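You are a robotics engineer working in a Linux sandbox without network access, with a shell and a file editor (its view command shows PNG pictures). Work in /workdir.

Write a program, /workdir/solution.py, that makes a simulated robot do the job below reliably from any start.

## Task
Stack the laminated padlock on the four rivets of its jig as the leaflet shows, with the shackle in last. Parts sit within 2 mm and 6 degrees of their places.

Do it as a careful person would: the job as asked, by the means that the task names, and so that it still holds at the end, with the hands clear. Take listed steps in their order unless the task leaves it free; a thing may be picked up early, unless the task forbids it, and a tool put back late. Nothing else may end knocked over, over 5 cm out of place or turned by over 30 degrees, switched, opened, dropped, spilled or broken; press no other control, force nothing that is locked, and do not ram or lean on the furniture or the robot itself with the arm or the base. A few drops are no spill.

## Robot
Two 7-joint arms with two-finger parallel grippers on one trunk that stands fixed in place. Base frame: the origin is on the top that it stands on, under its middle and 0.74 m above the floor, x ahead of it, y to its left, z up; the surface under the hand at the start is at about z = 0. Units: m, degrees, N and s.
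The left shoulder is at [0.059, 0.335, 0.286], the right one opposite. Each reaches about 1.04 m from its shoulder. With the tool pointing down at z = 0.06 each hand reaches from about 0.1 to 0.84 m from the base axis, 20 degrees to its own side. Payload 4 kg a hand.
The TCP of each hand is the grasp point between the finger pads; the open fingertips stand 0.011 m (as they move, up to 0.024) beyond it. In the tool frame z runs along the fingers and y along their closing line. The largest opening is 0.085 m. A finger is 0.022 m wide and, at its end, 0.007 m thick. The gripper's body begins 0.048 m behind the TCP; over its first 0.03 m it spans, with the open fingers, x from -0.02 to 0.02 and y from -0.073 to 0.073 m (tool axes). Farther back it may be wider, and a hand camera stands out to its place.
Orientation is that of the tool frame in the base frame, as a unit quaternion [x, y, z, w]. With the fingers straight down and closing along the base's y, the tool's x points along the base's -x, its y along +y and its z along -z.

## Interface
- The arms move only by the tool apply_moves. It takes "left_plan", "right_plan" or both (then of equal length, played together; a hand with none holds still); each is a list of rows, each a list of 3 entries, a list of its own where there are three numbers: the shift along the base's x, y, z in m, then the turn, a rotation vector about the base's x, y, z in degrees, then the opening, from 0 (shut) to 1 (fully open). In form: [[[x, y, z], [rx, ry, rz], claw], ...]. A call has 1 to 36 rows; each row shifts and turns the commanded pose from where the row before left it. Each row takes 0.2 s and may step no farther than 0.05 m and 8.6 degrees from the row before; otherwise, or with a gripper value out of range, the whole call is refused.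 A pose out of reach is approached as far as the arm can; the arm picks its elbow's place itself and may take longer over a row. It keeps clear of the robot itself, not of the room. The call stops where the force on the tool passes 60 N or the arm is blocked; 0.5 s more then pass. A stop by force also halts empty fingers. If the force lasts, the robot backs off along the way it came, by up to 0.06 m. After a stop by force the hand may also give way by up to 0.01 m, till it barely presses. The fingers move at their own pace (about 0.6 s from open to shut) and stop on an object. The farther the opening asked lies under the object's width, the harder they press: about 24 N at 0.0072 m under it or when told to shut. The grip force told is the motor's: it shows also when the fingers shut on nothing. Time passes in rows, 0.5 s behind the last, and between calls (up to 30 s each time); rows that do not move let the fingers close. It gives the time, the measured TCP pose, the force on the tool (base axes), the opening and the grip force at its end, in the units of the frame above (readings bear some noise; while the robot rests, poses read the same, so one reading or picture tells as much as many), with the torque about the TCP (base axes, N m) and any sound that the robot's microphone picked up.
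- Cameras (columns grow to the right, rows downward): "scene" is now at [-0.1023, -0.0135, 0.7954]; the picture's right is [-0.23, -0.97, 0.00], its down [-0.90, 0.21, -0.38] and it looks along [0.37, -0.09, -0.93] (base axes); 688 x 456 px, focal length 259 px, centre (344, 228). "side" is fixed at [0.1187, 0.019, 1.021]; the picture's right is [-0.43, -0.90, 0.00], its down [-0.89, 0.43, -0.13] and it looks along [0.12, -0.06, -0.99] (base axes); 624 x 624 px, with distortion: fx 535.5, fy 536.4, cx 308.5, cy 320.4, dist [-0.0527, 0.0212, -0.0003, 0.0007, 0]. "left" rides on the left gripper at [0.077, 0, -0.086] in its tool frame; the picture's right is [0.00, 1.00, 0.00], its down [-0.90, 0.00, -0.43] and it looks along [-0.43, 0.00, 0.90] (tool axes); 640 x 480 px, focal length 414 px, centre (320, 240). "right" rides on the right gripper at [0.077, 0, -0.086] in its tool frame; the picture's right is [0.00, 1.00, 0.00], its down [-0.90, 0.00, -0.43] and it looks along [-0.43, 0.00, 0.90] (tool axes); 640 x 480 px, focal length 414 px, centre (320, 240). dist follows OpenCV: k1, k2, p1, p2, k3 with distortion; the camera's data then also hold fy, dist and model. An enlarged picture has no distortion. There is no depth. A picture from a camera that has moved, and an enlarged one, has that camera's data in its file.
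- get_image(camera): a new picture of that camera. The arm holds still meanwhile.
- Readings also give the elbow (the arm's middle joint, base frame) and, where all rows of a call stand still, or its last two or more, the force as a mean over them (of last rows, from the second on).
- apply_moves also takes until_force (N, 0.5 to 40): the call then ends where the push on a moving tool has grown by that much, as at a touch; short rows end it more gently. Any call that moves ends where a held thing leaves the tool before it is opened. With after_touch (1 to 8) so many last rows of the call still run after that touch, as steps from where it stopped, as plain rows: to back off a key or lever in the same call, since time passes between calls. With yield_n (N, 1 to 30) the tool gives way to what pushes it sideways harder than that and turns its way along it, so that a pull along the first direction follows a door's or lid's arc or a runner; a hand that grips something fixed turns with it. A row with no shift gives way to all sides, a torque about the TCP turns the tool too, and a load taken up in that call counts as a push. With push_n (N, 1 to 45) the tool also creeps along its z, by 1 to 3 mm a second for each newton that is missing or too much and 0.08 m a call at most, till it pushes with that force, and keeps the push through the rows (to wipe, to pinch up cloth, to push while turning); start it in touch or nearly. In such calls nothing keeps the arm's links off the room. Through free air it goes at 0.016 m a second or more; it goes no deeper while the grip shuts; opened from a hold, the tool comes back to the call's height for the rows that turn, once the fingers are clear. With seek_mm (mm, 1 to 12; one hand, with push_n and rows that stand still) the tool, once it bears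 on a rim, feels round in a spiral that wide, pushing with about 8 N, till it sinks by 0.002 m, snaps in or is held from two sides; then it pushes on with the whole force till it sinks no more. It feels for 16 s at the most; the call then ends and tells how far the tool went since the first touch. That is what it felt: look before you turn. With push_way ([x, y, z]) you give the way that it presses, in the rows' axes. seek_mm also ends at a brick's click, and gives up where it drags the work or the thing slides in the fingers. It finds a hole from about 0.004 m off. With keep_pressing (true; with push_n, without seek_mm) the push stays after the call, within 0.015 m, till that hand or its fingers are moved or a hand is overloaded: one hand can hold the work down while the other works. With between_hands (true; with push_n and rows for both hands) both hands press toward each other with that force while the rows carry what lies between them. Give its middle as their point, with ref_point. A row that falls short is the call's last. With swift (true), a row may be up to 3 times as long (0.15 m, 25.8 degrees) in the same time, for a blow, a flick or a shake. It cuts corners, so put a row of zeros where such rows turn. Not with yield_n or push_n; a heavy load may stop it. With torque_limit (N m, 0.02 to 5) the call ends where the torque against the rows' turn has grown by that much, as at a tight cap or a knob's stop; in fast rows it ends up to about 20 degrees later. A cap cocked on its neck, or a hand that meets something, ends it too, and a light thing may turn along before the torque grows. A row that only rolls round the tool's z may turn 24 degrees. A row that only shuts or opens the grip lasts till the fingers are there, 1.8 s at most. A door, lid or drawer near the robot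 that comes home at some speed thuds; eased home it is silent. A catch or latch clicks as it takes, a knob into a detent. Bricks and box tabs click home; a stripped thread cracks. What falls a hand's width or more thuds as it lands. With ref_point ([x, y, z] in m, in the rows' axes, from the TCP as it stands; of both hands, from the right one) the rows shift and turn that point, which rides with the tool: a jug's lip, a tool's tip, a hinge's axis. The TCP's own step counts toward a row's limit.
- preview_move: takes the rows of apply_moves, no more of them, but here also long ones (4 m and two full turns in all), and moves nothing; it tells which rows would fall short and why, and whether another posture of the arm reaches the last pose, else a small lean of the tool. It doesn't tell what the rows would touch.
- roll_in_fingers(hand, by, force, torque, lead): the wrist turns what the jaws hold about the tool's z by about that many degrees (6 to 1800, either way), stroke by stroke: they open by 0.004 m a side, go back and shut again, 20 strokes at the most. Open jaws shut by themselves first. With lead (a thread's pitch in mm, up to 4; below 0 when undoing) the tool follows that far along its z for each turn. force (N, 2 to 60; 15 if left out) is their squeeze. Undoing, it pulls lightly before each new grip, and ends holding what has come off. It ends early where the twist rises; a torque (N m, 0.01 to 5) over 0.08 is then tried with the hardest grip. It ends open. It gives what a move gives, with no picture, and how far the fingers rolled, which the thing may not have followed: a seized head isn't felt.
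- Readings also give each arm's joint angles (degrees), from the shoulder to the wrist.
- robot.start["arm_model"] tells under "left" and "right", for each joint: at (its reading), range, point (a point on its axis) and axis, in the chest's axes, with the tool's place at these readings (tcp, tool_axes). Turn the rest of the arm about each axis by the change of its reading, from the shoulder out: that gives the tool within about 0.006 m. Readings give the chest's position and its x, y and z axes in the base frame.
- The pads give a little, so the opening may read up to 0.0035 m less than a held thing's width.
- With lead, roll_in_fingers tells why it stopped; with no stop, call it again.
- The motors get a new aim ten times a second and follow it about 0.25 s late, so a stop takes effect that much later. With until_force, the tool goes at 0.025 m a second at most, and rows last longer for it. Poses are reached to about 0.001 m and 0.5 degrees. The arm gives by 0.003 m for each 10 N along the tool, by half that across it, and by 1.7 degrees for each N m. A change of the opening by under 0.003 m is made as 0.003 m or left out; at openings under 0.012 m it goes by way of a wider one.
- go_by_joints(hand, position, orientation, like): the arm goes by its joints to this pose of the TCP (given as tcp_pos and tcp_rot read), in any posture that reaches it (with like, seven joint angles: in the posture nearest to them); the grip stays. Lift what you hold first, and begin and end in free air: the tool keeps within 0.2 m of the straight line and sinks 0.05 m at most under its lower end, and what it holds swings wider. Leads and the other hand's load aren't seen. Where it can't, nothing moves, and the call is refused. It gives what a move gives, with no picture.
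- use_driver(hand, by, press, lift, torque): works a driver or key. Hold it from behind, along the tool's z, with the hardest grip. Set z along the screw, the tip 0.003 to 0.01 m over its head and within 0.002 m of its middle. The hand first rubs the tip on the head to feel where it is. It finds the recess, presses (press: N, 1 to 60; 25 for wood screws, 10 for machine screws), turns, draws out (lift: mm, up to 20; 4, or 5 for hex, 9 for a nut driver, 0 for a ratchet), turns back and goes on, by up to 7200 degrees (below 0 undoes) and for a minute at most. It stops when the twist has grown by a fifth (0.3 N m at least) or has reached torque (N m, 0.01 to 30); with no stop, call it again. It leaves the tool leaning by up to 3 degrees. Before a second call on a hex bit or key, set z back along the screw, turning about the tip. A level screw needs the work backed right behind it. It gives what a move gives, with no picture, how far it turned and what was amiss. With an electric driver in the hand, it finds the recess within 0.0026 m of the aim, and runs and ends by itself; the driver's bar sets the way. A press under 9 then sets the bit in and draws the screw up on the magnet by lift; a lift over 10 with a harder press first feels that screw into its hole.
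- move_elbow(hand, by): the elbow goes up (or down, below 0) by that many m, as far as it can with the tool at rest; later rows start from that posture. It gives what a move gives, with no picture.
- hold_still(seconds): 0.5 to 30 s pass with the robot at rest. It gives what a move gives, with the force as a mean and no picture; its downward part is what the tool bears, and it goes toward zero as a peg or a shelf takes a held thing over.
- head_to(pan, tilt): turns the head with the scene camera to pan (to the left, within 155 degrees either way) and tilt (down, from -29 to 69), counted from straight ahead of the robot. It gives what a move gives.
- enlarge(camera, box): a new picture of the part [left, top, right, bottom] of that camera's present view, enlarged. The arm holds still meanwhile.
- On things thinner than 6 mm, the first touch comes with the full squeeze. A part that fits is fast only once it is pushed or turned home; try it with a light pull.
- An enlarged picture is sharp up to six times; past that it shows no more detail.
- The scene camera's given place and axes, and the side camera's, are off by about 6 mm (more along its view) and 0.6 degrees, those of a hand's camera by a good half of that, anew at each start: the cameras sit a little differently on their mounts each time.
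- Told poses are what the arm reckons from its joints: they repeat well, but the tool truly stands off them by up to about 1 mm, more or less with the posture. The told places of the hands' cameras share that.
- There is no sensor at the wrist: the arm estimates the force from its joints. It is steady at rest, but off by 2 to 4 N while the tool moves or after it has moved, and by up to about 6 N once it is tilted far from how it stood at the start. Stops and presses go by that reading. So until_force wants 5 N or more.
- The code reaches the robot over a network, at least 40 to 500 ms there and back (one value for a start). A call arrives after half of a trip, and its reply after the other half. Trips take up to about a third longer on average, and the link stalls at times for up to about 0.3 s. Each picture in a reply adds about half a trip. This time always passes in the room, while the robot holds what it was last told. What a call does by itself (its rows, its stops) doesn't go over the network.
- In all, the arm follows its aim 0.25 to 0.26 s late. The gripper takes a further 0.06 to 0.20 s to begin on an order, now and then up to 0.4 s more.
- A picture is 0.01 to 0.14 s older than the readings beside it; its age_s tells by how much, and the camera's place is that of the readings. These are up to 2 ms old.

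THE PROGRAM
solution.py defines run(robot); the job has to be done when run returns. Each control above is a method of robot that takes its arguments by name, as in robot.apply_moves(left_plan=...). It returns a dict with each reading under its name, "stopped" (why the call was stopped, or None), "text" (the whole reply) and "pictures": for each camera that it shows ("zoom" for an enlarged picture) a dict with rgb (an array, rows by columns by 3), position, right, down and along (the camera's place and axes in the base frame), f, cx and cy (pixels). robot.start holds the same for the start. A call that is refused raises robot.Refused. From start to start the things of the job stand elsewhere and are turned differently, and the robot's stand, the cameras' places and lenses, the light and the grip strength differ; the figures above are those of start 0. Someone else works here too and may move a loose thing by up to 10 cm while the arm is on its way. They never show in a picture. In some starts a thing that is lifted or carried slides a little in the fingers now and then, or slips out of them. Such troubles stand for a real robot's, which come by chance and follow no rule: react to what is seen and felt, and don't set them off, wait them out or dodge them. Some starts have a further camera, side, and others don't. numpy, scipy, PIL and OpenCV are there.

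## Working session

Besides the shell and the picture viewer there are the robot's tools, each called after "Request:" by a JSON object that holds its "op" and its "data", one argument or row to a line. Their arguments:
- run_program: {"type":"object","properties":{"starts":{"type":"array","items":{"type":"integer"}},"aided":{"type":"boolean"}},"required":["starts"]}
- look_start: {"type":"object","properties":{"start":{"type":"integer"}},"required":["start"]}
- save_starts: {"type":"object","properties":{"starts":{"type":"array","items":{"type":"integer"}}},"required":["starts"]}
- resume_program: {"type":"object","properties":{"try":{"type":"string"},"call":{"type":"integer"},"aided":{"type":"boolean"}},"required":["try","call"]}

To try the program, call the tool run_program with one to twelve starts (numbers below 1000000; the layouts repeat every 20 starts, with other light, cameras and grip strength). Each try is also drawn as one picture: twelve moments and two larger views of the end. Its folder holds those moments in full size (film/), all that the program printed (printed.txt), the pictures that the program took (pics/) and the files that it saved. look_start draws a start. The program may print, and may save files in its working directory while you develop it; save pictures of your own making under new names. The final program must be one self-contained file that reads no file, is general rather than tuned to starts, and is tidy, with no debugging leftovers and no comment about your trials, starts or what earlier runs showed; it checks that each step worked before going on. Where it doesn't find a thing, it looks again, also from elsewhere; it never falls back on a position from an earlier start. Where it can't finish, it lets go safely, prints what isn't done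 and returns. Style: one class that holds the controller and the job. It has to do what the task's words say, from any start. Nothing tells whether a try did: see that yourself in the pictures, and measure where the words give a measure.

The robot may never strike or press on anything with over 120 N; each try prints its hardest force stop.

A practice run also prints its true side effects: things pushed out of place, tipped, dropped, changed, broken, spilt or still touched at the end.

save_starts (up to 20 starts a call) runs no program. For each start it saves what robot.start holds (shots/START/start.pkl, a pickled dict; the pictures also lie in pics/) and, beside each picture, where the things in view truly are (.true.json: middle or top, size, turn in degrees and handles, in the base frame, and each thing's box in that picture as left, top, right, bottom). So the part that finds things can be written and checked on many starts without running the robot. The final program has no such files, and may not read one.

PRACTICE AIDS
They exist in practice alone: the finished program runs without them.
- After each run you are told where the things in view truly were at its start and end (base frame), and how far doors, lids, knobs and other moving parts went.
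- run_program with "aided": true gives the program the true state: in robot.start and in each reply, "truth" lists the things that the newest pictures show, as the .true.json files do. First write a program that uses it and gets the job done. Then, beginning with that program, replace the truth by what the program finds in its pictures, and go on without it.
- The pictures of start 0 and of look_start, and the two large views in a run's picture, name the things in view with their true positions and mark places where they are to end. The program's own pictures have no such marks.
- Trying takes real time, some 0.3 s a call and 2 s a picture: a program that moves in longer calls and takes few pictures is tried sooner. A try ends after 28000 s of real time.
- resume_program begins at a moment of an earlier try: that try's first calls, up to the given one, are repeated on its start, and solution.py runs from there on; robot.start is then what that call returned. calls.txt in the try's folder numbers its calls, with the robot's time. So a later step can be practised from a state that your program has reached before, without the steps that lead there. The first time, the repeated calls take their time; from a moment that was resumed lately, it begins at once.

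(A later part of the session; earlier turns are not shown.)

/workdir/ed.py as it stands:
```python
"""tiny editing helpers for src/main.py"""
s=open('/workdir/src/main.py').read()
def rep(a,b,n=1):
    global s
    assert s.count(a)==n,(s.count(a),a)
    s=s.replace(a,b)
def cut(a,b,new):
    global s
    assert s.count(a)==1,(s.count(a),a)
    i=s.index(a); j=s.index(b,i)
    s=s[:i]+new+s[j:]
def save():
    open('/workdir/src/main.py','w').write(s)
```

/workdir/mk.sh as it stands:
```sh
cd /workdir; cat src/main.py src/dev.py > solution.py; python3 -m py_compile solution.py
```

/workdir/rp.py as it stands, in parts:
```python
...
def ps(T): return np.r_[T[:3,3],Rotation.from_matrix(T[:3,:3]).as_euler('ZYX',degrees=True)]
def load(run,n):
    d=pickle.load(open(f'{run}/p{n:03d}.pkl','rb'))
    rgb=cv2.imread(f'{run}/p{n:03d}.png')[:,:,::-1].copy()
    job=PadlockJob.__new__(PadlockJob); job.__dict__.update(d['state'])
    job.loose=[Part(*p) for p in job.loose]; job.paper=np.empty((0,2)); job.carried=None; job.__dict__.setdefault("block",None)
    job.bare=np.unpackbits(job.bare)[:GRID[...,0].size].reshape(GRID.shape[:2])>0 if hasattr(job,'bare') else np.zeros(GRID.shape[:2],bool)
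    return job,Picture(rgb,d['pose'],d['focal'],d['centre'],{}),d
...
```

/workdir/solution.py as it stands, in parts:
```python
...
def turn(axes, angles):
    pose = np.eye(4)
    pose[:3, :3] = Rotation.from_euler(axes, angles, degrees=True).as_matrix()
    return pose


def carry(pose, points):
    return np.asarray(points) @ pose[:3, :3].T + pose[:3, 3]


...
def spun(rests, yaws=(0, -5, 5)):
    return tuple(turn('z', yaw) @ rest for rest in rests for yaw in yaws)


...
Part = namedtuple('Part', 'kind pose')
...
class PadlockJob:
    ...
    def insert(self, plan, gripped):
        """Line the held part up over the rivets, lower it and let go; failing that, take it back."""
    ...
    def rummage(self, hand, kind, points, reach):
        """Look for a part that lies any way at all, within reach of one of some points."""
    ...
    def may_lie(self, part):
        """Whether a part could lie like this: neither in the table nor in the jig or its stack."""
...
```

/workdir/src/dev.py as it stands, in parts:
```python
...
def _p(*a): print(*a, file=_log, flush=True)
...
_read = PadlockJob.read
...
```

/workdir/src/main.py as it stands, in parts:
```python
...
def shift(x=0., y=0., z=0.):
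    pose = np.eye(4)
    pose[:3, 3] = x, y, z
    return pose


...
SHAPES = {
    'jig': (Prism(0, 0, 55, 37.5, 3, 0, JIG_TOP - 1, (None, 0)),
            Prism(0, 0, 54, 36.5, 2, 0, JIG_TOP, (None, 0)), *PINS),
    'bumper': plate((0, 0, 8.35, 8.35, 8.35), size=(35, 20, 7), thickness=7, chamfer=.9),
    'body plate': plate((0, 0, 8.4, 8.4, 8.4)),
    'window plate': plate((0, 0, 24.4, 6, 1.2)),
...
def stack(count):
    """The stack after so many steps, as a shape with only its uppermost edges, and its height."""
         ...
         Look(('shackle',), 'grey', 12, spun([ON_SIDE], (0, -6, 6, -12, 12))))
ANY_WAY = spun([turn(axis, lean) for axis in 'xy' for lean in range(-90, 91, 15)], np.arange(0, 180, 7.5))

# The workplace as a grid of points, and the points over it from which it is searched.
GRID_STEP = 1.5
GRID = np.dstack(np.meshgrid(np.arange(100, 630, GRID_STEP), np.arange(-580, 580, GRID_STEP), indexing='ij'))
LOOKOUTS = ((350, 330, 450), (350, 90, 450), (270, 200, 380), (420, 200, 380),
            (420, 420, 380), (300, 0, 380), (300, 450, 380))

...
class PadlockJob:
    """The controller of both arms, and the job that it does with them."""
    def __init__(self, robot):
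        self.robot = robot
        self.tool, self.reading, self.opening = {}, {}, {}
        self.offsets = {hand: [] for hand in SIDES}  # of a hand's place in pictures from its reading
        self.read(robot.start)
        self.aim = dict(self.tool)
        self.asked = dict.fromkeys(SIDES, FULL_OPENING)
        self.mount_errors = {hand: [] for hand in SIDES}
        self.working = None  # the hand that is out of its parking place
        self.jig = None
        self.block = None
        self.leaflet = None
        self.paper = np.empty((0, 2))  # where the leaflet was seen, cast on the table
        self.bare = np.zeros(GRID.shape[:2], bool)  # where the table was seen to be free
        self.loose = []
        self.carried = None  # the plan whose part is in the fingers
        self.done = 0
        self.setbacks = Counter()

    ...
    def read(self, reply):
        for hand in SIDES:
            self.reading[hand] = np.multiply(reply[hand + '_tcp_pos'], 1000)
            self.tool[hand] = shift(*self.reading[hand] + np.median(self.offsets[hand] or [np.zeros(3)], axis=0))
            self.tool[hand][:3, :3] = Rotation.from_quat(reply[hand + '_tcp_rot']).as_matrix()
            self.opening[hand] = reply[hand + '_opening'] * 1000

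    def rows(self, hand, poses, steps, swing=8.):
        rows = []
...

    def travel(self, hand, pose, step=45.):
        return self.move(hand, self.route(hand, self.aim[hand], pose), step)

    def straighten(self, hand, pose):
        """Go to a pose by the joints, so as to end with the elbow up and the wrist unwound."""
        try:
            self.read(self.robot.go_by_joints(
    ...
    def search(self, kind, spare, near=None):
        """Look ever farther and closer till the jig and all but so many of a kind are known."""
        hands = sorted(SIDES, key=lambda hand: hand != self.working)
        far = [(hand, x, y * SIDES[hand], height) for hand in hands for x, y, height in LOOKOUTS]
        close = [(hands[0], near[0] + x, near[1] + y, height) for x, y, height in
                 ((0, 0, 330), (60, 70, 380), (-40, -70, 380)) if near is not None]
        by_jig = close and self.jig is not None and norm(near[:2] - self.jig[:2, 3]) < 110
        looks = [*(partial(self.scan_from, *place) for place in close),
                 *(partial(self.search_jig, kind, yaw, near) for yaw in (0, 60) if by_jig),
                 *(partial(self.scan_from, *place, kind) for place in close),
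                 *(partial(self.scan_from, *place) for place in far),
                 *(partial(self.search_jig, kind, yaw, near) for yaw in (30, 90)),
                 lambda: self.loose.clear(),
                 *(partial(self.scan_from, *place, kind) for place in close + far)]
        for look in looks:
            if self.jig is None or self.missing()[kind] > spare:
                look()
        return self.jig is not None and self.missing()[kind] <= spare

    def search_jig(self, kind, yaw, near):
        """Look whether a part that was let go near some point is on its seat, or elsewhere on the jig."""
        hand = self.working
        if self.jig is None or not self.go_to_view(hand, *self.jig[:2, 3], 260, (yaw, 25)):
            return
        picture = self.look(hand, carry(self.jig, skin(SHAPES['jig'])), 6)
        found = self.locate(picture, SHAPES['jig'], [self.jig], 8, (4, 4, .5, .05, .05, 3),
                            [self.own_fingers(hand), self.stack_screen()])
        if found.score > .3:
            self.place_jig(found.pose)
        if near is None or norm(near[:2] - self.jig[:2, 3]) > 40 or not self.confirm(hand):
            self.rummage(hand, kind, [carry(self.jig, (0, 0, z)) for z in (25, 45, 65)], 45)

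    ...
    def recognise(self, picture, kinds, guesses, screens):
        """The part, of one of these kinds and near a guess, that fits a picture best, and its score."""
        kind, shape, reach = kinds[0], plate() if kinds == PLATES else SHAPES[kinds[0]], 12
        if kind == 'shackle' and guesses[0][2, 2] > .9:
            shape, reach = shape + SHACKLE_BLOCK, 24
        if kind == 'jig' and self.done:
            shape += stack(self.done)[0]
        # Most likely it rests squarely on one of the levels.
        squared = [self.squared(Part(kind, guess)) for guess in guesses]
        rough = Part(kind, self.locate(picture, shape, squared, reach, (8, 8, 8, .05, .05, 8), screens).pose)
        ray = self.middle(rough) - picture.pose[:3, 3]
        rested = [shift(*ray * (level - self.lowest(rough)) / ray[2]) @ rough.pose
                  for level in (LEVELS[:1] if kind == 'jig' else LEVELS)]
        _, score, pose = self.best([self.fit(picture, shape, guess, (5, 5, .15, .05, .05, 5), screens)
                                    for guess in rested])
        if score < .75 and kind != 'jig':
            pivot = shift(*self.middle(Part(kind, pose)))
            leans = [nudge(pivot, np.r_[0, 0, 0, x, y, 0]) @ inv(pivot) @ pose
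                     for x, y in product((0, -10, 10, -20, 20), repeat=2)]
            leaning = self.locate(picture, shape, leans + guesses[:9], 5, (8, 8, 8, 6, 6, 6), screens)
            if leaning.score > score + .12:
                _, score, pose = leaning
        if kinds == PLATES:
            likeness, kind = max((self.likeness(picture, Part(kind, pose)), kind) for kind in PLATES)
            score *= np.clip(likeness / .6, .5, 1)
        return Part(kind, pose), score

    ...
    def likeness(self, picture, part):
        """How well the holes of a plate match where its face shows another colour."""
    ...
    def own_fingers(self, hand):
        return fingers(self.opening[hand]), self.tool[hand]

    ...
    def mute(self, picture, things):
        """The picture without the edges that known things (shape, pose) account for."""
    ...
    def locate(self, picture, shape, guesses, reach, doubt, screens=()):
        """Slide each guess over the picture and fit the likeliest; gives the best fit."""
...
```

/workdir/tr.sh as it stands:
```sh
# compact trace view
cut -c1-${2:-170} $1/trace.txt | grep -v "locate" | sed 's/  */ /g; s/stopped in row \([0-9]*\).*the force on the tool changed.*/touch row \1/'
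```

View /workdir/runs/027_start202/film.png

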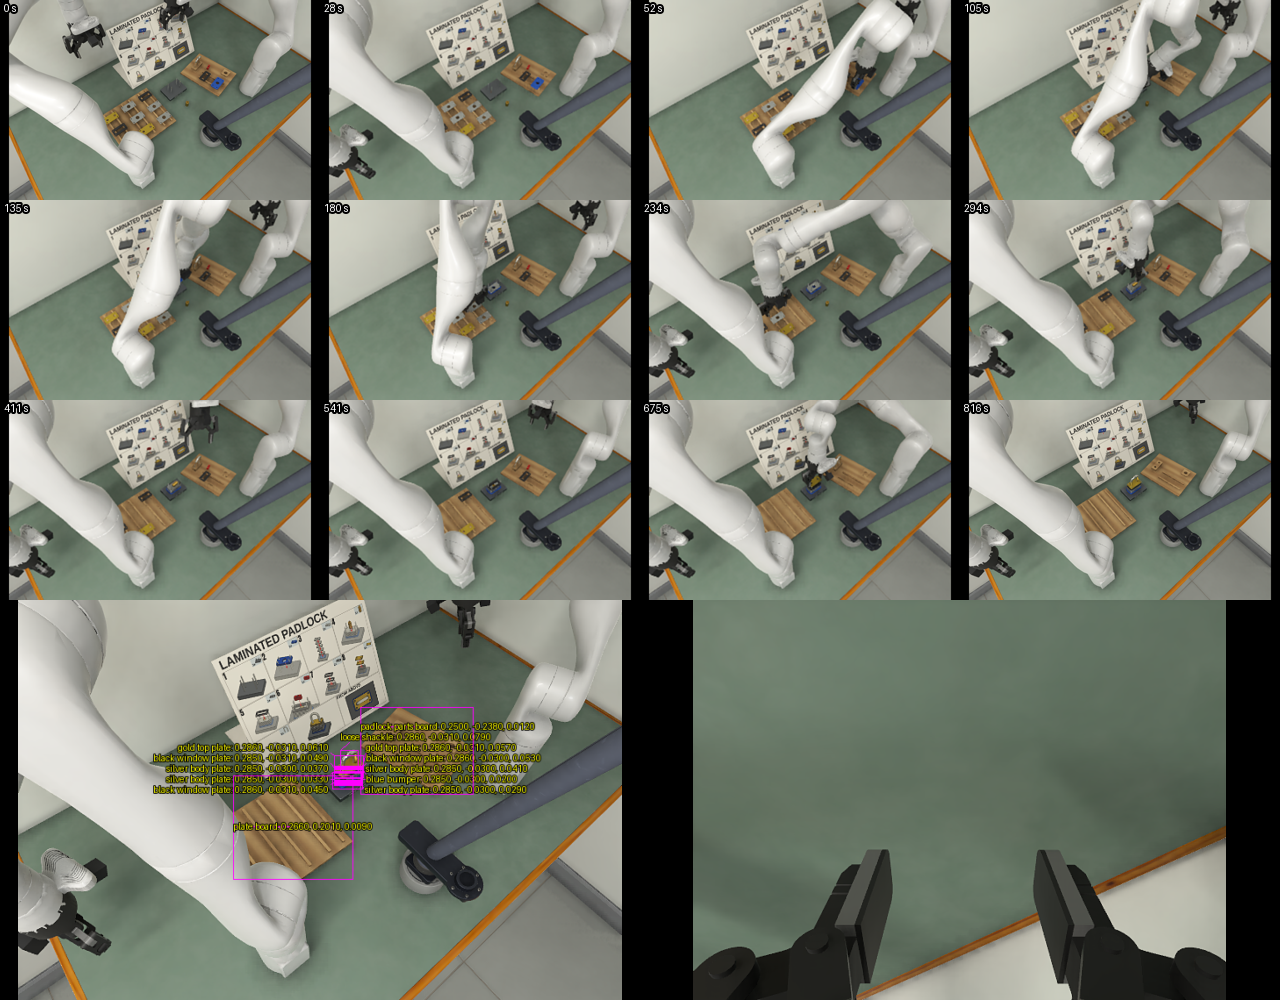

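```bash
cd /workdir; sed -n '1,6p;40,44p' runs/027_start202/calls.txt | cut -c1-300; grep -h "SHORT" runs/02[4-7]_start*/trace.txt | grep -o "\[[-0-9., ]*\]$" | awk -F, '{print $3}' | sort -n | tr '\n' ' '; grep -n "elbow\|go_by" runs/00*/printed.txt | head -10 | cut -c1-250
```

```text
1 1.0 s apply_moves
2 2.2 s apply_moves
3 6.4 s go_by_joints
4 9.0 s go_by_joints
5 10.2 s apply_moves
6 10.4 s get_image
40 50.5 s apply_moves
41 52.0 s apply_moves
42 53.2 s apply_moves
43 56.2 s apply_moves
44 57.7 s apply_moves
 -123.8  -109.4  -107.3  -99.8  -98.0  -91.2  -90.6  -90.0  -71.5  -56.0  -54.8  -51.1  -49.6  -49.3  -49.3  -47.0  -46.9  -25.3  -24.1  -21.9  -13.9  -13.5  -12.4  -9.7  -8.1  -7.9  -7.1  -6.5  -6.2  -5.1  -0.7  0.5  0.6  1.4  1.7  1.9  2.0  2.2  2.9  4.0  4.3  4.8  6.0  6.2  7.2  7.6  7.7  8.8  21.4  23.5  24.3  24.6  24.8  25.6  27.3  28.4  28.6  36.6  39.6  45.4  46.4  47.0  48.1  94.6 runs/002_start0/printed.txt:12:left_elbow: [0.297, 0.3911, 0.6289]
runs/002_start0/printed.txt:20:right_elbow: [0.189, -0.3618, 0.6851]
runs/002_start0/printed.txt:33:left_elbow: [0.2971, 0.391, 0.6281]
runs/002_start0/printed.txt:41:right_elbow: [0.1151, -0.3429, 0.7029]
runs/006_start12/printed.txt:11:left_elbow: [0.002, 0.403, 0.696]
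runs/006_start12/printed.txt:19:right_elbow: [0.198, -0.3449, 0.6832]
runs/006_start12/printed.txt:33:left_elbow: [0.002, 0.403, 0.696]
runs/006_start12/printed.txt:41:right_elbow: [0.2719, -0.1282, 0.5881]
```

```bash
cd /workdir; for f in runs/02[4-7]_start*/trace.txt; do grep -H "SHORT" $f | grep "\]$" | awk '{n=split($0,a,"["); split(a[n],b,","); if (b[3]>45 || b[3]<-45) print substr($0,6,14), $3, $4, "[" a[n]}'; done; ls runs | tail -40 | tr '\n' ' '
```

```text
026_start203/t right t=463.8 [26.0, 41.6, -51.1, 95.4, 36.7, 60.0, -1.4]
026_start203/t right t=508.2 [-20.4, 17.8, -46.9, 127.6, 19.2, 41.8, -26.8]
026_start204/t left t=381.8 [8.8, 64.8, -90.6, 100.7, -115.1, -86.1, 161.6]
026_start204/t left t=385.8 [15.5, 89.9, -123.8, 96.2, -94.2, -117.3, 175.3]
026_start204/t left t=552.7 [79.8, 53.2, 48.1, 65.5, -37.7, 75.9, -32.3]
026_start205/t right t=234.6 [48.5, 25.6, 47.0, 115.8, -25.0, 48.8, -53.9]
026_start206/t right t=229.8 [73.3, 34.3, 46.4, 102.2, -29.2, 56.6, -104.3]
027_start201/t right t=669.9 [89.9, 45.5, 94.6, 126.7, 130.0, -67.7, -144.8]
027_start202/t right t=537.3 [-64.6, 65.5, -99.8, 118.2, 63.2, 86.2, 54.5]
027_start202/t right t=539.2 [-65.6, 62.9, -98.0, 118.3, 62.0, 83.9, 55.9]
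027_start202/t right t=721.2 [10.4, 31.8, -56.0, 114.3, 33.9, 52.1, -83.4]
027_start202/t right t=750.2 [-64.7, 66.0, -109.4, 113.2, 48.7, 89.2, 56.0]
027_start202/t right t=752.2 [-65.7, 63.7, -107.3, 113.3, 47.9, 87.3, 57.3]
027_start202/t right t=814.2 [-66.5, 62.9, -91.2, 109.6, 64.9, 95.8, 4.0]
027_start202/t right t=816.2 [-66.7, 61.1, -90.0, 110.5, 64.3, 92.9, 7.0]
027_start203/t right t=263.8 [67.5, 68.3, -49.3, 33.9, 44.6, 88.4, -101.6]
027_start203/t right t=264.9 [67.5, 68.2, -49.3, 33.9, 44.6, 88.3, -101.6]
027_start203/t right t=275.5 [67.4, 68.3, -49.6, 34.4, 45.3, 88.0, -102.0]
027_start203/t right t=611.1 [-25.5, 20.0, -54.8, 128.0, 24.7, 42.5, -33.6]
027_start204/t right t=780.9 [-34.8, 29.3, -47.0, 114.2, 28.7, 48.5, 51.9]
027_start206/t right t=215.7 [72.5, 34.1, 45.4, 101.8, -28.5, 56.8, -104.7]
027_start207/t right t=695.0 [-34.5, 35.8, -71.5, 120.6, 42.4, 55.0, -58.9]
019_start18 019_start19 020_start17 021_start17 022_start17 023_start12 023_start17 023_start19 023_start20 023_start21 023_start6 024_start6 025_start102 025_start103 025_start104 025_start105 025_start107 025_start108 025_start109 025_start110 025_start111 025_start113 025_start114 025_start115 026_start200 026_start201 026_start202 026_start203 026_start204 026_start205 026_start206 026_start207 027_start200 027_start201 027_start202 027_start203 027_start204 027_start205 027_start206 027_start207 
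```

```bash
cd /workdir; grep -B4 -m1 "^ADD body plate 39" runs/027_start204/trace.txt | cut -c1-170; python3 - <<'EOF'
import cv2,numpy as np
ims=[cv2.imread(f'/workdir/runs/027_start204/p{n:03d}.png') for n in (46,48,49,51)]
cv2.imwrite('/tmp/m.png',np.vstack([np.hstack([cv2.resize(i,(640,480)) for i in ims[:2]]),np.hstack([cv2.resize(i,(640,480)) for i in ims[2:]])]))
EOF
```

```text
  scan left (None,) [330.8 441.5 268.8] missing {'body plate': 1} leaflet [471.9  37.5   0.   -1.5 -63.   -0. ] mount [[-1.85, -1.88, 3.54, 0.07, -0.13, 0.07], [-1.53, -1
      locate p69 jig 0.49/130 [333.3  20.7  -0.   90.   -0.   -0. ] d0 [-1.8  0.7 -0.1  0.  -0.  -0.3]
      locate p70 body plate 0.72/125 [332.4  19.9  37.4  89.9   0.3   2. ] d0 [-0.9 -0.8 -1.5 -0.3  2.  -0.1]
  confirm True
ADD body plate 39 True t=355.0 cpu=72
```

View /tmp/m.png

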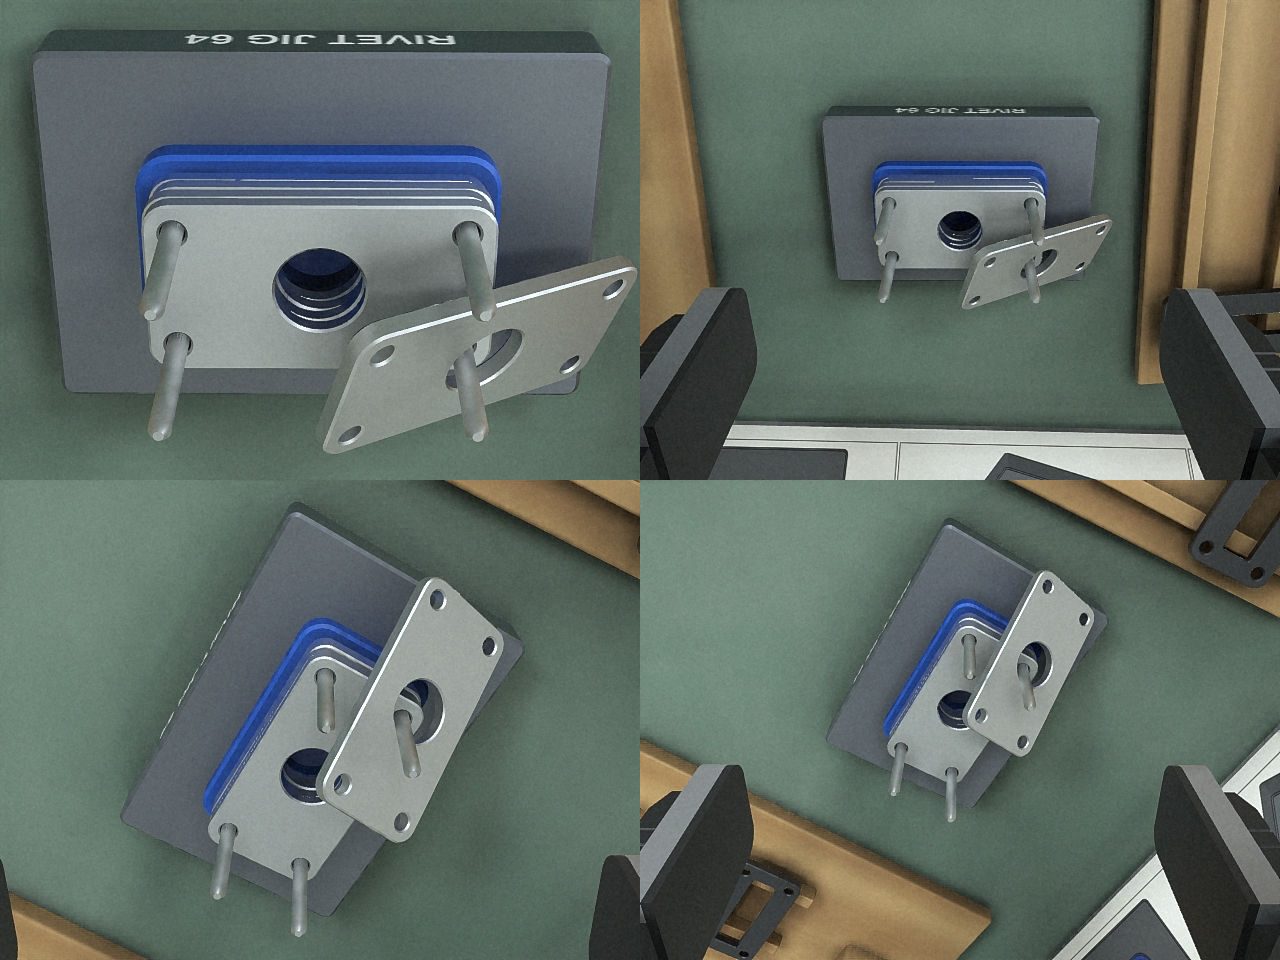

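```bash
cd /workdir; sh tr.sh runs/027_start201 140 | sed -n '/LOST shackle/,$p' | grep -v "scan\|insert None" | cut -c1-150 | head -90
```

```text
LOST shackle after 4.9s, moved [ 5.1 65.7 83.5], to jig [ 40.7 -141.2 144.9]
 set_down None
 recognise p88 shackle 0.24 [311.8 -95.9 17. 38.9 0. 0. ]
 recognise p89 shackle 0.15 [ 308.8 -101.7 9. 4.6 0. -0. ]
 recognise p90 shackle 0.22 [ 323.8 -114.6 9. 37.1 -0. 0. ]
 recognise p91 shackle 0.64 [334.2 -65.4 13.7 -53.3 0. 90. ]
 recognise p93 shackle 0.28 [ 326.7 -110.5 17. 37.6 0. 0. ]
 recognise p94 shackle 0.28 [316.9 -99.9 17. 0.6 0. -0. ]
 recognise p95 shackle 0.21 [ 333.1 -105.9 17. 38.3 -0. 0. ]
 recognise p96 shackle 0.48 [332.6 -66.5 4.7 -55.5 -0. 90. ]
 recognise p98 shackle 0.18 [303.5 -92.5 -0. 30.9 0. 0. ]
 recognise p99 shackle 0.23 [311.4 -99. 11.4 176.1 9.4 -21.7]
 recognise p100 shackle 0.17 [ 322.6 -124.7 17. 42.1 0. 0. ]
 recognise p101 shackle 0.49 [335.2 -68.1 21.7 -53.2 -0. 90. ]
ADD shackle 43 False t=690.3 cpu=37
 plan shackle [335.2 -68.1 21.7] left (19.1, 0, 40) [1 0 0] w9.4 t-32 cost 40.9 final True yaw 217>0 ok False
 plan shackle [335.2 -68.1 21.7] left (19.1, 0, 40) [1 0 0] w9.4 t-37 cost 41.8 final True yaw 217>0 ok True
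 recognise p102 shackle 0.63 [334. -65.7 12. -51.7 27.4 93.4]
 pick None w 20.9 jig [284.9 -29.9 -0.1 90.4 0. 0. ]
ADD shackle 43 False t=712.7 cpu=37
 plan shackle [334. -65.7 12. ] left (0, 0, 67.4) [0 0 1] w9.4 t20 cost 40.8 final False yaw 127>82 ok True
 recognise p103 shackle 0.74 [333. -63.3 9.8 -53.6 32.1 90.5]
 pick None w 20.9 jig [284.9 -29.9 -0.1 90.4 0. 0. ]
 recognise p105 shackle 0.32 [307.5 -84.9 -0. 37.2 0. -0. ]
 recognise p106 shackle 0.19 [287.8 -95.6 9. 6.9 -0. 0. ]
 recognise p107 shackle 0.56 [334.9 -67.5 13.7 -54. -0. 90. ]
 recognise p109 shackle 0.34 [306.5 -86.5 9. 37.7 0. -0. ]
 recognise p110 shackle 0.24 [314.4 -81.5 9. 40.5 0. 0. ]
 recognise p111 shackle 0.21 [308.5 -98.6 -0. 6.1 -0. -0. ]
 recognise p112 shackle 0.48 [334.8 -66.3 13.7 -53.3 0. 90. ]
 recognise p114 shackle 0.22 [308.9 -90.9 -0. 17.9 0. 0. ]
 recognise p115 shackle 0.24 [296.4 -95.4 -0. 4.2 0. -0. ]
 recognise p116 shackle 0.34 [301.2 -93.5 13.4 34.1 -13.6 1.9]
 rummage p118 True [269.2 -66.6 42. 99.3 79.4 4.2]
ADD shackle 43 False t=750.1 cpu=71
 recognise p120 shackle 0.46 [313.9 -82.7 25.2 38.8 -10.7 -12.7]
 recognise p121 shackle 0.22 [305.9 -82.7 9. 24.6 -0. -0. ]
 recognise p122 shackle 0.77 [334.2 -66.6 11.1 -53.5 26.5 90. ]
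ADD shackle 43 False t=777.0 cpu=73
 plan shackle [334.2 -66.6 11.1] left (0, 0, 67.4) [0 0 1] w9.4 t10 cost 41.4 final False yaw 126>36 ok True
 recognise p123 shackle 0.64 [333.8 -65.4 11.5 -53.6 25.8 88.4]
 move left t=798.8 ok [ 0.7 0.1 0.5 -0. -0.2 -0.2] F [0.0, -1.7, 1.1] w 20.9 
 squeeze t=800.5 w 15.2 force 24.9
 pick None w 20.5 jig [283.6 -29.9 0. 90.3 0. 0. ]
 recognise p125 shackle 0.36 [303.6 -88.3 0. 36.6 -0. -0. ]
 recognise p126 shackle 0.31 [302. -89.6 -0. 36.8 -0. 0. ]
 recognise p127 shackle 0.25 [305.9 -98.7 0. 0.3 -0. 0. ]
 recognise p128 shackle 0.57 [332.9 -68.7 4.7 -54.5 -0. 90. ]
 recognise p130 shackle 0.27 [307.3 -86.1 9. 40.1 0. -0. ]
 recognise p131 shackle 0.25 [307.2 -87. 17. 32.3 -0. 0. ]
 recognise p132 shackle 0.51 [332.8 -68.8 13.7 -53.6 0. 90. ]
 recognise p134 shackle 0.29 [294.6 -97.8 17. 36.1 -0. -0. ]
 recognise p135 shackle 0.25 [288.7 -99.2 9. 2. -0. -0. ]
 recognise p136 shackle 0.26 [ 315.3 -117.4 17. 36.2 -0. 0. ]
 rummage p138 False 
 rummage p140 False 
 recognise p142 shackle 0.35 [303.7 -88.3 0. 36.7 0. -0. ]
 recognise p143 shackle 0.18 [289.7 -92.1 17. 16.8 -0. -0. ]
 recognise p144 shackle 0.57 [333.1 -68.7 4.7 -54.6 -0. 90. ]
 rummage p145 True [329.1 -71.1 4.3 130.6 5.8 -65.1]
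ADD shackle 43 False t=887.1 cpu=151
 plan shackle [329.1 -71.1 4.3] left (-19.1, 0, 40) [1 0 0] w9.4 t20 cost 22.2 final True yaw 41>0 ok True
 recognise p146 shackle 0.63 [331.2 -68.5 15.4 126.1 -26.8 -90.3]
 pick None w 20.1 jig [283.7 -29.6 -0.1 90.3 0. 0. ]
ADD shackle 43 False t=911.1 cpu=152
 plan shackle [331.2 -68.5 15.4] left (0, 0, 67.4) [0 0 1] w9.4 t20 cost 40.8 final False yaw 126>81 ok True
 recognise p147 shackle 0.71 [331. -64.8 8.5 125.9 -34.2 -89.7]
 pick None w 20.5 jig [283.7 -29.6 -0.1 90.3 0. 0. ]
 recognise p149 shackle 0.42 [303.4 -88. 9. 35.9 -0. 0. ]
 recognise p150 shackle 0.21 [288.3 -97.1 17. 7.4 0. -0. ]
 recognise p151 shackle 0.24 [303.9 -89.9 17. 37.5 0. -0. ]
 recognise p152 shackle 0.52 [333.1 -69.4 21.7 -53.7 -0. 90. ]
ADD shackle 43 False t=928.0 cpu=158
 plan shackle [333.1 -69.4 21.7] left (19.1, 0, 40) [1 0 0] w9.4 t-32 cost 38.8 final True yaw 216>0 ok False
 plan shackle [333.1 -69.4 21.7] left (19.1, 0, 40) [1 0 0] w9.4 t-37 cost 41.8 final True yaw 216>0 ok False
 plan shackle [333.1 -69.4 21.7] left (0, 0, 67.4) [0 0 1] w9.4 t0 cost 35.4 final False yaw 126>81 ok True
 recognise p153 shackle 0.66 [332.8 -68. 15.3 -54.2 10.1 90.3]
 move left t=951.6 ok [ 0.4 0.3 0.5 -0.1 0.2 -0.1] F [0.8, 0.8, 1.5] w 20.9 
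 squeeze t=953.4 w 14.1 force 25.0
 pick None w 20.1 jig [283.7 -29.6 -0.1 90.3 0. 0. ]
 recognise p155 shackle 0.31 [300.8 -89.1 9. 35.8 0. 0. ]
 recognise p156 shackle 0.27 [285.4 -98.9 17. 0.3 -0. 0. ]
 recognise p157 shackle 0.26 [300. -91.7 -0. 39. 0. 0. ]
 recognise p158 shackle 0.61 [330.7 -69.5 7.6 -55.9 26.4 89. ]
 recognise p160 shackle 0.34 [309.6 -84.6 9. 37.1 -0. -0. ]
 recognise p161 shackle 0.26 [309.1 -84.6 17. 34. 0. 0. ]
 recognise p162 shackle 0.27 [ 307.1 -96.7 17. -179.5 0. -0. ]
 recognise p163 shackle 0.48 [331.1 -70.4 13.7 -54.8 0. 90. ]
 recognise p165 shackle 0.31 [299.6 -92.3 9. 35.7 0. -0. ]
 recognise p166 shackle 0.30 [294.5 -94.7 17. 32.9 -0. -0. ]
```

```bash
cd /workdir; sh tr.sh runs/027_start207 140 | sed -n '/LOST bar after 5.0/,/ADD bar 43 True/p' | grep -v "scan\|insert None" | cut -c1-130 | head -100
```

```text
LOST bar after 5.0s, moved [ 2.9 112.9 106.5], to jig [ 14.5 -107.9 144.7]
 set_down None
 recognise p57 bar 0.77 [ 357.4 -234.9 5.5 142.3 -0. 90. ]
ADD bar 43 False t=344.6 cpu=19
 recognise p59 bar 0.96 [ 357.2 -233.5 5.5 142.3 -0. 90. ]
 recognise p60 shackle 0.84 [ 373.4 -276.1 9. 92.4 -0. 0. ]
ADD bar 43 False t=350.6 cpu=23
 recognise p62 bar 0.96 [ 357.1 -233.5 5.5 142.3 -0. 90. ]
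 recognise p63 shackle 0.85 [ 373.2 -276.1 9. 92.4 -0. 0. ]
ADD bar 43 False t=356.8 cpu=28
 recognise p65 bar 0.96 [ 357.1 -233.5 5.5 142.3 -0. 90. ]
 recognise p66 shackle 0.85 [ 373.2 -276.2 9. 92.4 -0. 0. ]
ADD bar 43 False t=363.4 cpu=32
 plan bar [ 357.1 -233.5 5.5] right (0, 0, 8.5) [-1 0 0] w27 t32 cost 32.0 final False yaw -128>-135 ok True
 recognise p67 bar 0.92 [ 356.9 -234.1 14.5 142.6 -0. 90. ]
 move right t=381.9 SHORT [ 1.8 1.3 4.6 -0. 0.1 0. ] F [-1.8, 1.1, 1.5] w 37.6 stopped in row 16 (right hand): the force on the to
 move right t=383.2 SHORT [ 1.7 1.6 4.3 -0. 0.1 0. ] F [-1.4, 1.4, 2.3] w 37.6 stopped in row 3 (right hand): the force on the too
 squeeze t=384.8 w 16.8 force 0.1
 pick None w 37.6 jig [335.9 -79.8 -0.2 89.8 0. 0. ]
 recognise p69 bar 0.68 [ 361.9 -230. 9. 142.4 -0. 0. ]
ADD bar 43 False t=394.5 cpu=33
 plan bar [ 361.9 -230. 9. ] left (0, 0, 8.5) [0 1 0] w11 t-45 cost 32.7 final True yaw 142>90 ok True
 recognise p70 bar 0.61 [ 360.6 -228.8 9. 142.5 0. 0. ]
 move left t=412.0 ok [ 0.2 0.2 0.7 0.3 -0. -0. ] F [-2.1, 2.2, 3.1] w 22.4 
 squeeze t=413.4 w 11.6 force 37.9
 pick [ -14.9 0. 28.8 180. 44.9 -179.8] w 11.6 jig [335.9 -79.8 -0.2 89.8 0. 0. ]
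 measure None w 11.6 jig [335.9 -79.8 -0.2 89.8 0. 0. ]
 move left t=425.0 ok [ 0.4 -0.2 2.2 -0.1 0. 0.2] F [-2.6, 4.0, 5.9] w 11.6 
 move left t=425.9 ok [ 0.3 -0.1 2.2 -0.3 -0.1 -0. ] F [-3.0, 3.8, 7.9] w 11.6 
 set_down None
ADD bar 43 False t=428.9 cpu=34
 plan bar [ 360.6 -228.8 9. ] left (0, 0, 8.5) [ 0 -1 0] w11 t37 cost 27.1 final True yaw -37>90 ok True
 recognise p72 bar 0.69 [ 354.5 -224.4 13. 140.9 -2.3 0.8]
 move left t=441.1 ok [-0.1 -0.1 -1.2 -0.3 -0.3 -0.1] F [-2.0, 3.1, 2.7] w 22.4 
 squeeze t=442.7 w 11.6 force 38.5
 pick [ 12.9 0. 28.1 -0.1 39.7 179.9] w 11.6 jig [335.9 -79.8 -0.2 89.8 0. 0. ]
 measure [ 10.3 -0.1 30.1 -0.1 31.7 179.7] w 11.6 jig [335.6 -79.9 -0. 89.7 0. 0. ]
 measure [ 12.7 -0.1 31. -0.1 40.3 180. ] w 11.6 jig [335.3 -80. -0. 89.9 0. 0. ]
 measure [ 12.9 -0.1 33.5 -0.3 39.6 179.8] w 11.6 jig [335.5 -80. 0. 89.9 0. 0. ]
 measure [ 13.1 -0.1 32.7 -0.2 39.7 179.8] w 11.6 jig [335.6 -80. 0. 89.9 0. 0. ]
 move left t=457.7 SHORT [-0.4 -0.5 11.2 -0.2 0.3 0.1] F [1.3, 0.5, 1.9] w 11.6 stopped in row 14 (left hand): the force on the to
 move left t=459.6 SHORT [-0.1 -4.3 7.1 -0.2 -0.1 -0.2] F [1.2, -5.3, 11.2] w 11.6 
 move left t=461.2 ok [-0. -2.3 5.3 -0.3 -0.2 -0.2] F [0.3, -9.2, 20.7] w 11.6 
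 lower False
 move left t=462.6 SHORT [ 0.2 6.5 -9.8 0.7 -0. 0.1] F [1.9, 0.7, -0.1] w 11.6 [78.0, 68.5, 36.6, 47.9, -10.3, 103.7, 38.9]
 measure None w 11.6 jig None
 move left t=471.8 ok [ 0.7 -0.5 -0.4 0.2 -0.1 -0.1] F [-1.0, 1.3, 2.4] w 11.6 
 set_down None
 recognise p80 jig 0.52 [336.4 -71.5 0.1 90. -0. -0. ]
ADD bar 43 False t=481.8 cpu=37
 plan bar [ 354.5 -224.4 13. ] left (0, 0, 8.5) [0 1 0] w11 t0 cost 3.1 final True yaw 141>90 ok True
 recognise p81 bar 0.66 [ 369.6 -235.5 22.2 143.1 20.3 -1.8]
 pick None w 22.4 jig [336.4 -71.5 0.1 90. -0. -0. ]
ADD bar 43 False t=488.7 cpu=37
 plan bar [ 369.6 -235.5 22.2] left (0, 0, 8.5) [0 1 0] w11 t-10 cost 8.3 final True yaw 144>90 ok True
 recognise p82 bar 0.63 [ 368.2 -235.4 22.2 143. 20.1 0.9]
 move left t=495.9 ok [-0.9 0.2 0.1 0.1 -0.3 0.2] F [-0.1, 1.8, 1.2] w 22.4 
 move left t=497.3 SHORT [-0.5 0.2 -0.3 0. -0.2 0.1] F [0.7, 0.8, 0.9] w 0.0 stopped in row 3 (left hand): the held thing left the
LOST bar after 54.6s, moved [ 13.8 -11.2 9.4], to jig [ 26.3 -159.7 52.7]
 squeeze t=497.3 w 0.0 force 31.5
 pick None w 22.0 jig [336.4 -71.5 0.1 90. -0. -0. ]
 recognise p84 bar 0.96 [ 356.2 -221.1 5.5 3.1 -0. 90. ]
ADD bar 43 False t=506.0 cpu=38
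 plan bar [ 356.2 -221.1 5.5] left (0, 0, 8.5) [-1 0 0] w27 t0 cost 36.9 final False yaw 93>93 ok True
 recognise p85 bar 0.91 [ 356.9 -220.7 14.5 3. 0. 90. ]
 move left t=519.2 ok [ 0.2 -0.2 -0.2 -0.2 -0.2 -0.2] F [-0.3, 1.3, 1.6] w 38.4 
 squeeze t=520.9 w 26.8 force 32.0
 pick [ -8.8 0. 18.5 -90.2 -0.2 -89.8] w 26.8 jig [336.4 -71.5 0.1 90. -0. -0. ]
 move left t=528.8 ok [ 0.1 -0.6 2. 0.2 0. 0.2] F [-0.6, 3.5, 6.0] w 26.8 
 move left t=529.6 ok [ 0.1 -0.7 2. 0.2 0. 0.2] F [-1.3, 4.4, 8.9] w 26.8 
 set_down None
ADD bar 43 False t=532.8 cpu=43
 plan bar [216.7 5. 5.5] left (0, 0, 8.5) [-1 0 0] w27 t32 cost 26.2 final False yaw 93>135 ok True
 recognise p86 bar 0.94 [216.9 3.9 5.5 2.7 0. 90. ]
 move left t=540.5 ok [ 0.3 0.2 -0. -0.1 0.1 -0. ] F [0.7, -0.3, 0.3] w 38.4 
 squeeze t=542.1 w 26.8 force 34.5
 pick [ -8.2 0. 29.6 -90.1 0.1 -121.9] w 26.8 jig [336.4 -71.5 0.1 90. -0. -0. ]
 move left t=553.8 ok [ 0.8 0.5 1.6 0.1 -0.3 -0.1] F [-2.9, 3.4, 5.5] w 26.8 
 set_down None
ADD bar 43 False t=556.5 cpu=43
 plan bar [ 337. -428.5 0. ] right (0, 0, 8.5) [ 0 -1 0] w11 t0 cost 5.5 final True yaw -135>-90 ok True
 recognise p87 bar 0.95 [ 337.1 -428.5 0. 44.3 -0. -0. ]
 move right t=573.0 ok [ 0.2 -0.2 -0.1 0. 0. 0.3] F [-0.7, -0.3, 1.5] w 21.6 
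 squeeze t=574.4 w 10.8 force 38.9
 pick [ 0. 0. 29.7 0.3 0. 180. ] w 10.8 jig [336.4 -71.5 0.1 90. -0. -0. ]
 measure [ -0. -0.1 29.8 0.2 0.2 -180. ] w 10.8 jig [336.2 -71.7 0.1 90.2 0. 0. ]
 move right t=584.1 SHORT [ 0.3 0.5 3.3 -0.2 0.2 0.1] F [-0.7, 0.0, 1.8] w 10.8 stopped in row 15 (right hand): the force on the t
 lower True
 confirm True
ADD bar 43 True t=586.8 cpu=44
```

```bash
cd /workdir; cat rp.py | head -40; cat > /tmp/r.py <<'EOF'
import sys,time; sys.path.insert(0,'/workdir')
from rp import *
import solution as S
def rum(run,n,kind,ways):
    job,pic,d=load(run,n); job.loose=[p for p in job.loose]
    S.ANY_WAY=ways
    job.look=lambda *a: pic
    res=[]
    loc=job.locate
    def L(*a,**k):
        r=loc(*a,**k); res.append(r); return r
    job.locate=L
    t=time.time(); ok=job.rummage(d['hand'],kind,[carry(job.jig,(0,0,z)) for z in (25,45,65)],45)
    r=res[-1]; print(run,n,len(ways),ok,f'{r.score:.2f}/{r.evidence:.0f}',ps(r.pose),f'{time.time()-t:.0f}s', job.may_lie(Part(kind,r.pose)))
A=S.ANY_WAY
B=spun([turn('z',-a)@turn('x',l)@turn('z',a) for a in (0,45,90,135) for l in range(-90,91,15) if a%90==0 or 0<abs(l)<50],np.arange(0,180,7.5))
for n in (48,51):
    for w in (A,B): rum('runs/027_start204',n,'body plate',w)
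EOF
sh mk.sh; python3 /tmp/r.py
```

```text
"""offline replay helpers"""
import sys,pickle,cv2,numpy as np,importlib
sys.path.insert(0,'/workdir/src')
import main as M
from main import *
np.set_printoptions(precision=2,suppress=True,linewidth=200)
def ps(T): return np.r_[T[:3,3],Rotation.from_matrix(T[:3,:3]).as_euler('ZYX',degrees=True)]
def load(run,n):
    d=pickle.load(open(f'{run}/p{n:03d}.pkl','rb'))
    rgb=cv2.imread(f'{run}/p{n:03d}.png')[:,:,::-1].copy()
    job=PadlockJob.__new__(PadlockJob); job.__dict__.update(d['state'])
    job.loose=[Part(*p) for p in job.loose]; job.paper=np.empty((0,2)); job.carried=None; job.__dict__.setdefault("block",None)
    job.bare=np.unpackbits(job.bare)[:GRID[...,0].size].reshape(GRID.shape[:2])>0 if hasattr(job,'bare') else np.zeros(GRID.shape[:2],bool)
    return job,Picture(rgb,d['pose'],d['focal'],d['centre'],{}),d
def unscreen(sc):
    out=[]
    for s,T in sc:
        out.append((tuple(Prism(*p[:8],tuple(Prism(*h) for h in p[8])) if len(p)==9 else Bow(*p) for p in s),T))
    return out
def draw(job,pic,shape,pose,screens=(),img=None,col=(0,255,0)):
    img=pic.rgb[:,:,::-1].copy() if img is None else img
    p,t=job.visible_edges(pic,shape,pose,screens)
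    for u in job.project(pic,carry(pose,p)):
        cv2.circle(img,tuple(int(round(v)) for v in u),1,col,-1)
    return img
def show(run,ns,out='/tmp/o.png',cols=3,w=520):
    ims=[]
    for n in ns:
        job,pic,d=load(run,n); img=pic.rgb[:,:,::-1].copy(); best={}
        for c in d['calls']:
            k='plate' if c['kind'] in PLATES else c['kind']
            if k not in best or c['result'][1]>best[k]['result'][1]: best[k]=c
        txt=f'p{n}'
        for i,c in enumerate(best.values()):
            if c['kind']=='pads': continue
            draw(job,pic._replace(pose=c['cam']),SHAPES[c['kind']],c['result'][0],unscreen(c['screens']),img,[(0,255,0),(255,0,255),(0,255,255)][i%3])
            txt+=f" {c['kind']} {c['result'][1]:.2f}"
        cv2.putText(img,txt,(5,22),0,.7,(255,255,255),4);cv2.putText(img,txt,(5,22),0,.7,(0,0,0),2)
        ims.append(cv2.resize(img,(w,w*3//4),interpolation=cv2.INTER_AREA))
    cols=min(cols,len(ims))
runs/027_start204 48 624 False 0.53/53 [303.8  16.6  48.6  89.    2.7  71.8] 24s True
runs/027_start204 48 912 False 0.53/53 [303.8  16.6  48.6  89.    2.7  71.8] 26s True
runs/027_start204 51 624 False 0.47/21 [332.1  55.3  49.9  -1.   76.5  -6.7] 25s True
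runs/027_start204 51 912 False 0.47/21 [332.1  55.3  49.9  -1.   76.5  -6.7] 25s True
```

```bash
cd /workdir; sed -i 's/^import solution as S/S=M/' /tmp/r.py; sed -i 's/for w in (A,B)/for w in (B,)/' /tmp/r.py; cat >> /tmp/r.py <<'EOF'
for n in (48,51):
    job,pic,d=load('runs/027_start204',n)
    m=job.mute(pic,[(SHAPES['jig']+stack(job.done)[0],job.jig)])
    G=[shift(349,50,39)@turn('z',-122)@turn('xy',(a,b))@shift(z=-2) for a in range(-40,41,10) for b in range(-40,41,10)]
    for p in (pic,m):
        r=job.locate(p,SHAPES['body plate'],G,8,(10,)*6,[job.own_fingers(d['hand'])]); print(n,f'{r.score:.2f}/{r.evidence:.0f}',ps(r.pose),job.likeness(p,Part('body plate',r.pose)))
EOF
python3 /tmp/r.py
```

```text
runs/027_start204 48 912 False 0.53/53 [303.82  16.59  48.64  89.     2.72  71.78] 38s True
runs/027_start204 51 912 True 0.66/136 [348.16  48.69  36.09  87.35  31.66  20.29] 36s True
48 0.29/-16 [ 340.18   47.27   33.4  -118.71  -38.95  -40.67] 0.16956185903003548
48 0.21/-39 [ 340.86   57.18   36.62 -123.95  -41.57  -28.43] 0.27878916580286306
51 0.19/-68 [ 347.62   48.97   36.97 -119.64  -38.83   -2.31] 0.647752440948104
51 0.15/-70 [ 348.27   49.85   30.36 -123.1   -30.95  -39.54] 0.619998772462749
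```

```bash
cd /workdir; cat > /tmp/e.py <<'EOF'
from ed import *
cut("ANY_WAY = ","\n\n# The workplace as a grid","""LEANS = [(x, y) for x, y in product(range(-90, 91, 15), repeat=2) if x * y == 0 or max(abs(x), abs(y)) < 45]
ANY_WAY = spun([turn('xy', lean) for lean in LEANS], np.arange(0, 180, 7.5))""")
rep("np.arange(100, 630, GRID_STEP)","np.arange(40, 630, GRID_STEP)")
rep("""            (420, 420, 380), (300, 0, 380), (300, 450, 380))""","""            (420, 420, 380), (300, 0, 380), (300, 450, 380), (180, 110, 380))""")
rep("product((0, -10, 10, -20, 20), repeat=2)","product(range(-30, 31, 10), repeat=2)")
rep("partial(self.search_jig, kind, yaw, near) for yaw in (0, 60)","partial(self.search_jig, hands[0], kind, yaw, near) for yaw in (0, 60)")
rep("partial(self.search_jig, kind, yaw, near) for yaw in (30, 90)","partial(self.search_jig, hands[0], kind, yaw, near) for yaw in (30, 90)")
rep("def search_jig(self, kind, yaw, near):","def search_jig(self, hand, kind, yaw, near):")
rep("""        hand = self.working
        if self.jig is None or not self.go_to_view""","""        if self.jig is None or not self.go_to_view""")
rep("self.tool, self.reading, self.opening = {}, {}, {}","self.tool, self.reading, self.opening, self.joints = {}, {}, {}, {}")
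rep("""            self.opening[hand] = reply[hand + '_opening'] * 1000
""","""            self.opening[hand] = reply[hand + '_opening'] * 1000
            self.joints[hand] = reply[hand + '_joint angles']
""")
rep("""    def travel(self, hand, pose, step=45.):
""","""    def travel(self, hand, pose, step=45.):
        \"\"\"Go to a pose over the top of everything, with the elbow up and so clear of the walls.\"\"\"
        if abs(self.joints[hand][2]) > 30:
            with suppress(self.robot.Refused):
                self.read(self.robot.move_elbow(hand=hand, by=.3))
""")
save()
EOF
PYTHONPATH=/workdir python3 /tmp/e.py; cat >> src/dev.py <<'EOF'
_tv = PadlockJob.travel
def _tv2(s, hand, pose, step=45.):
    a = s.joints[hand][2]; t = s._r['clock']; r = _tv(s, hand, pose, step)
    _p(f'      travel {hand} {t} twist {a} > {s.joints[hand][2]} elbow {s._r[hand + "_elbow"]} {r} t={s._r["clock"]}')
    return r
PadlockJob.travel = _tv2
def _rd3(self, reply):
    self._r = reply; _read(self, reply)
    if 'elbow' in reply.get('text', '')[:200] and hasattr(self, 'done'): _p('      ELBOW', reply['text'][:200].replace('\n', ' | '), self.joints)
PadlockJob.read = _rd3
EOF
sed -i 's/grep -v "locate"/grep -v "locate\\|travel"/' tr.sh; sh mk.sh
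```

```text
(no output)
```

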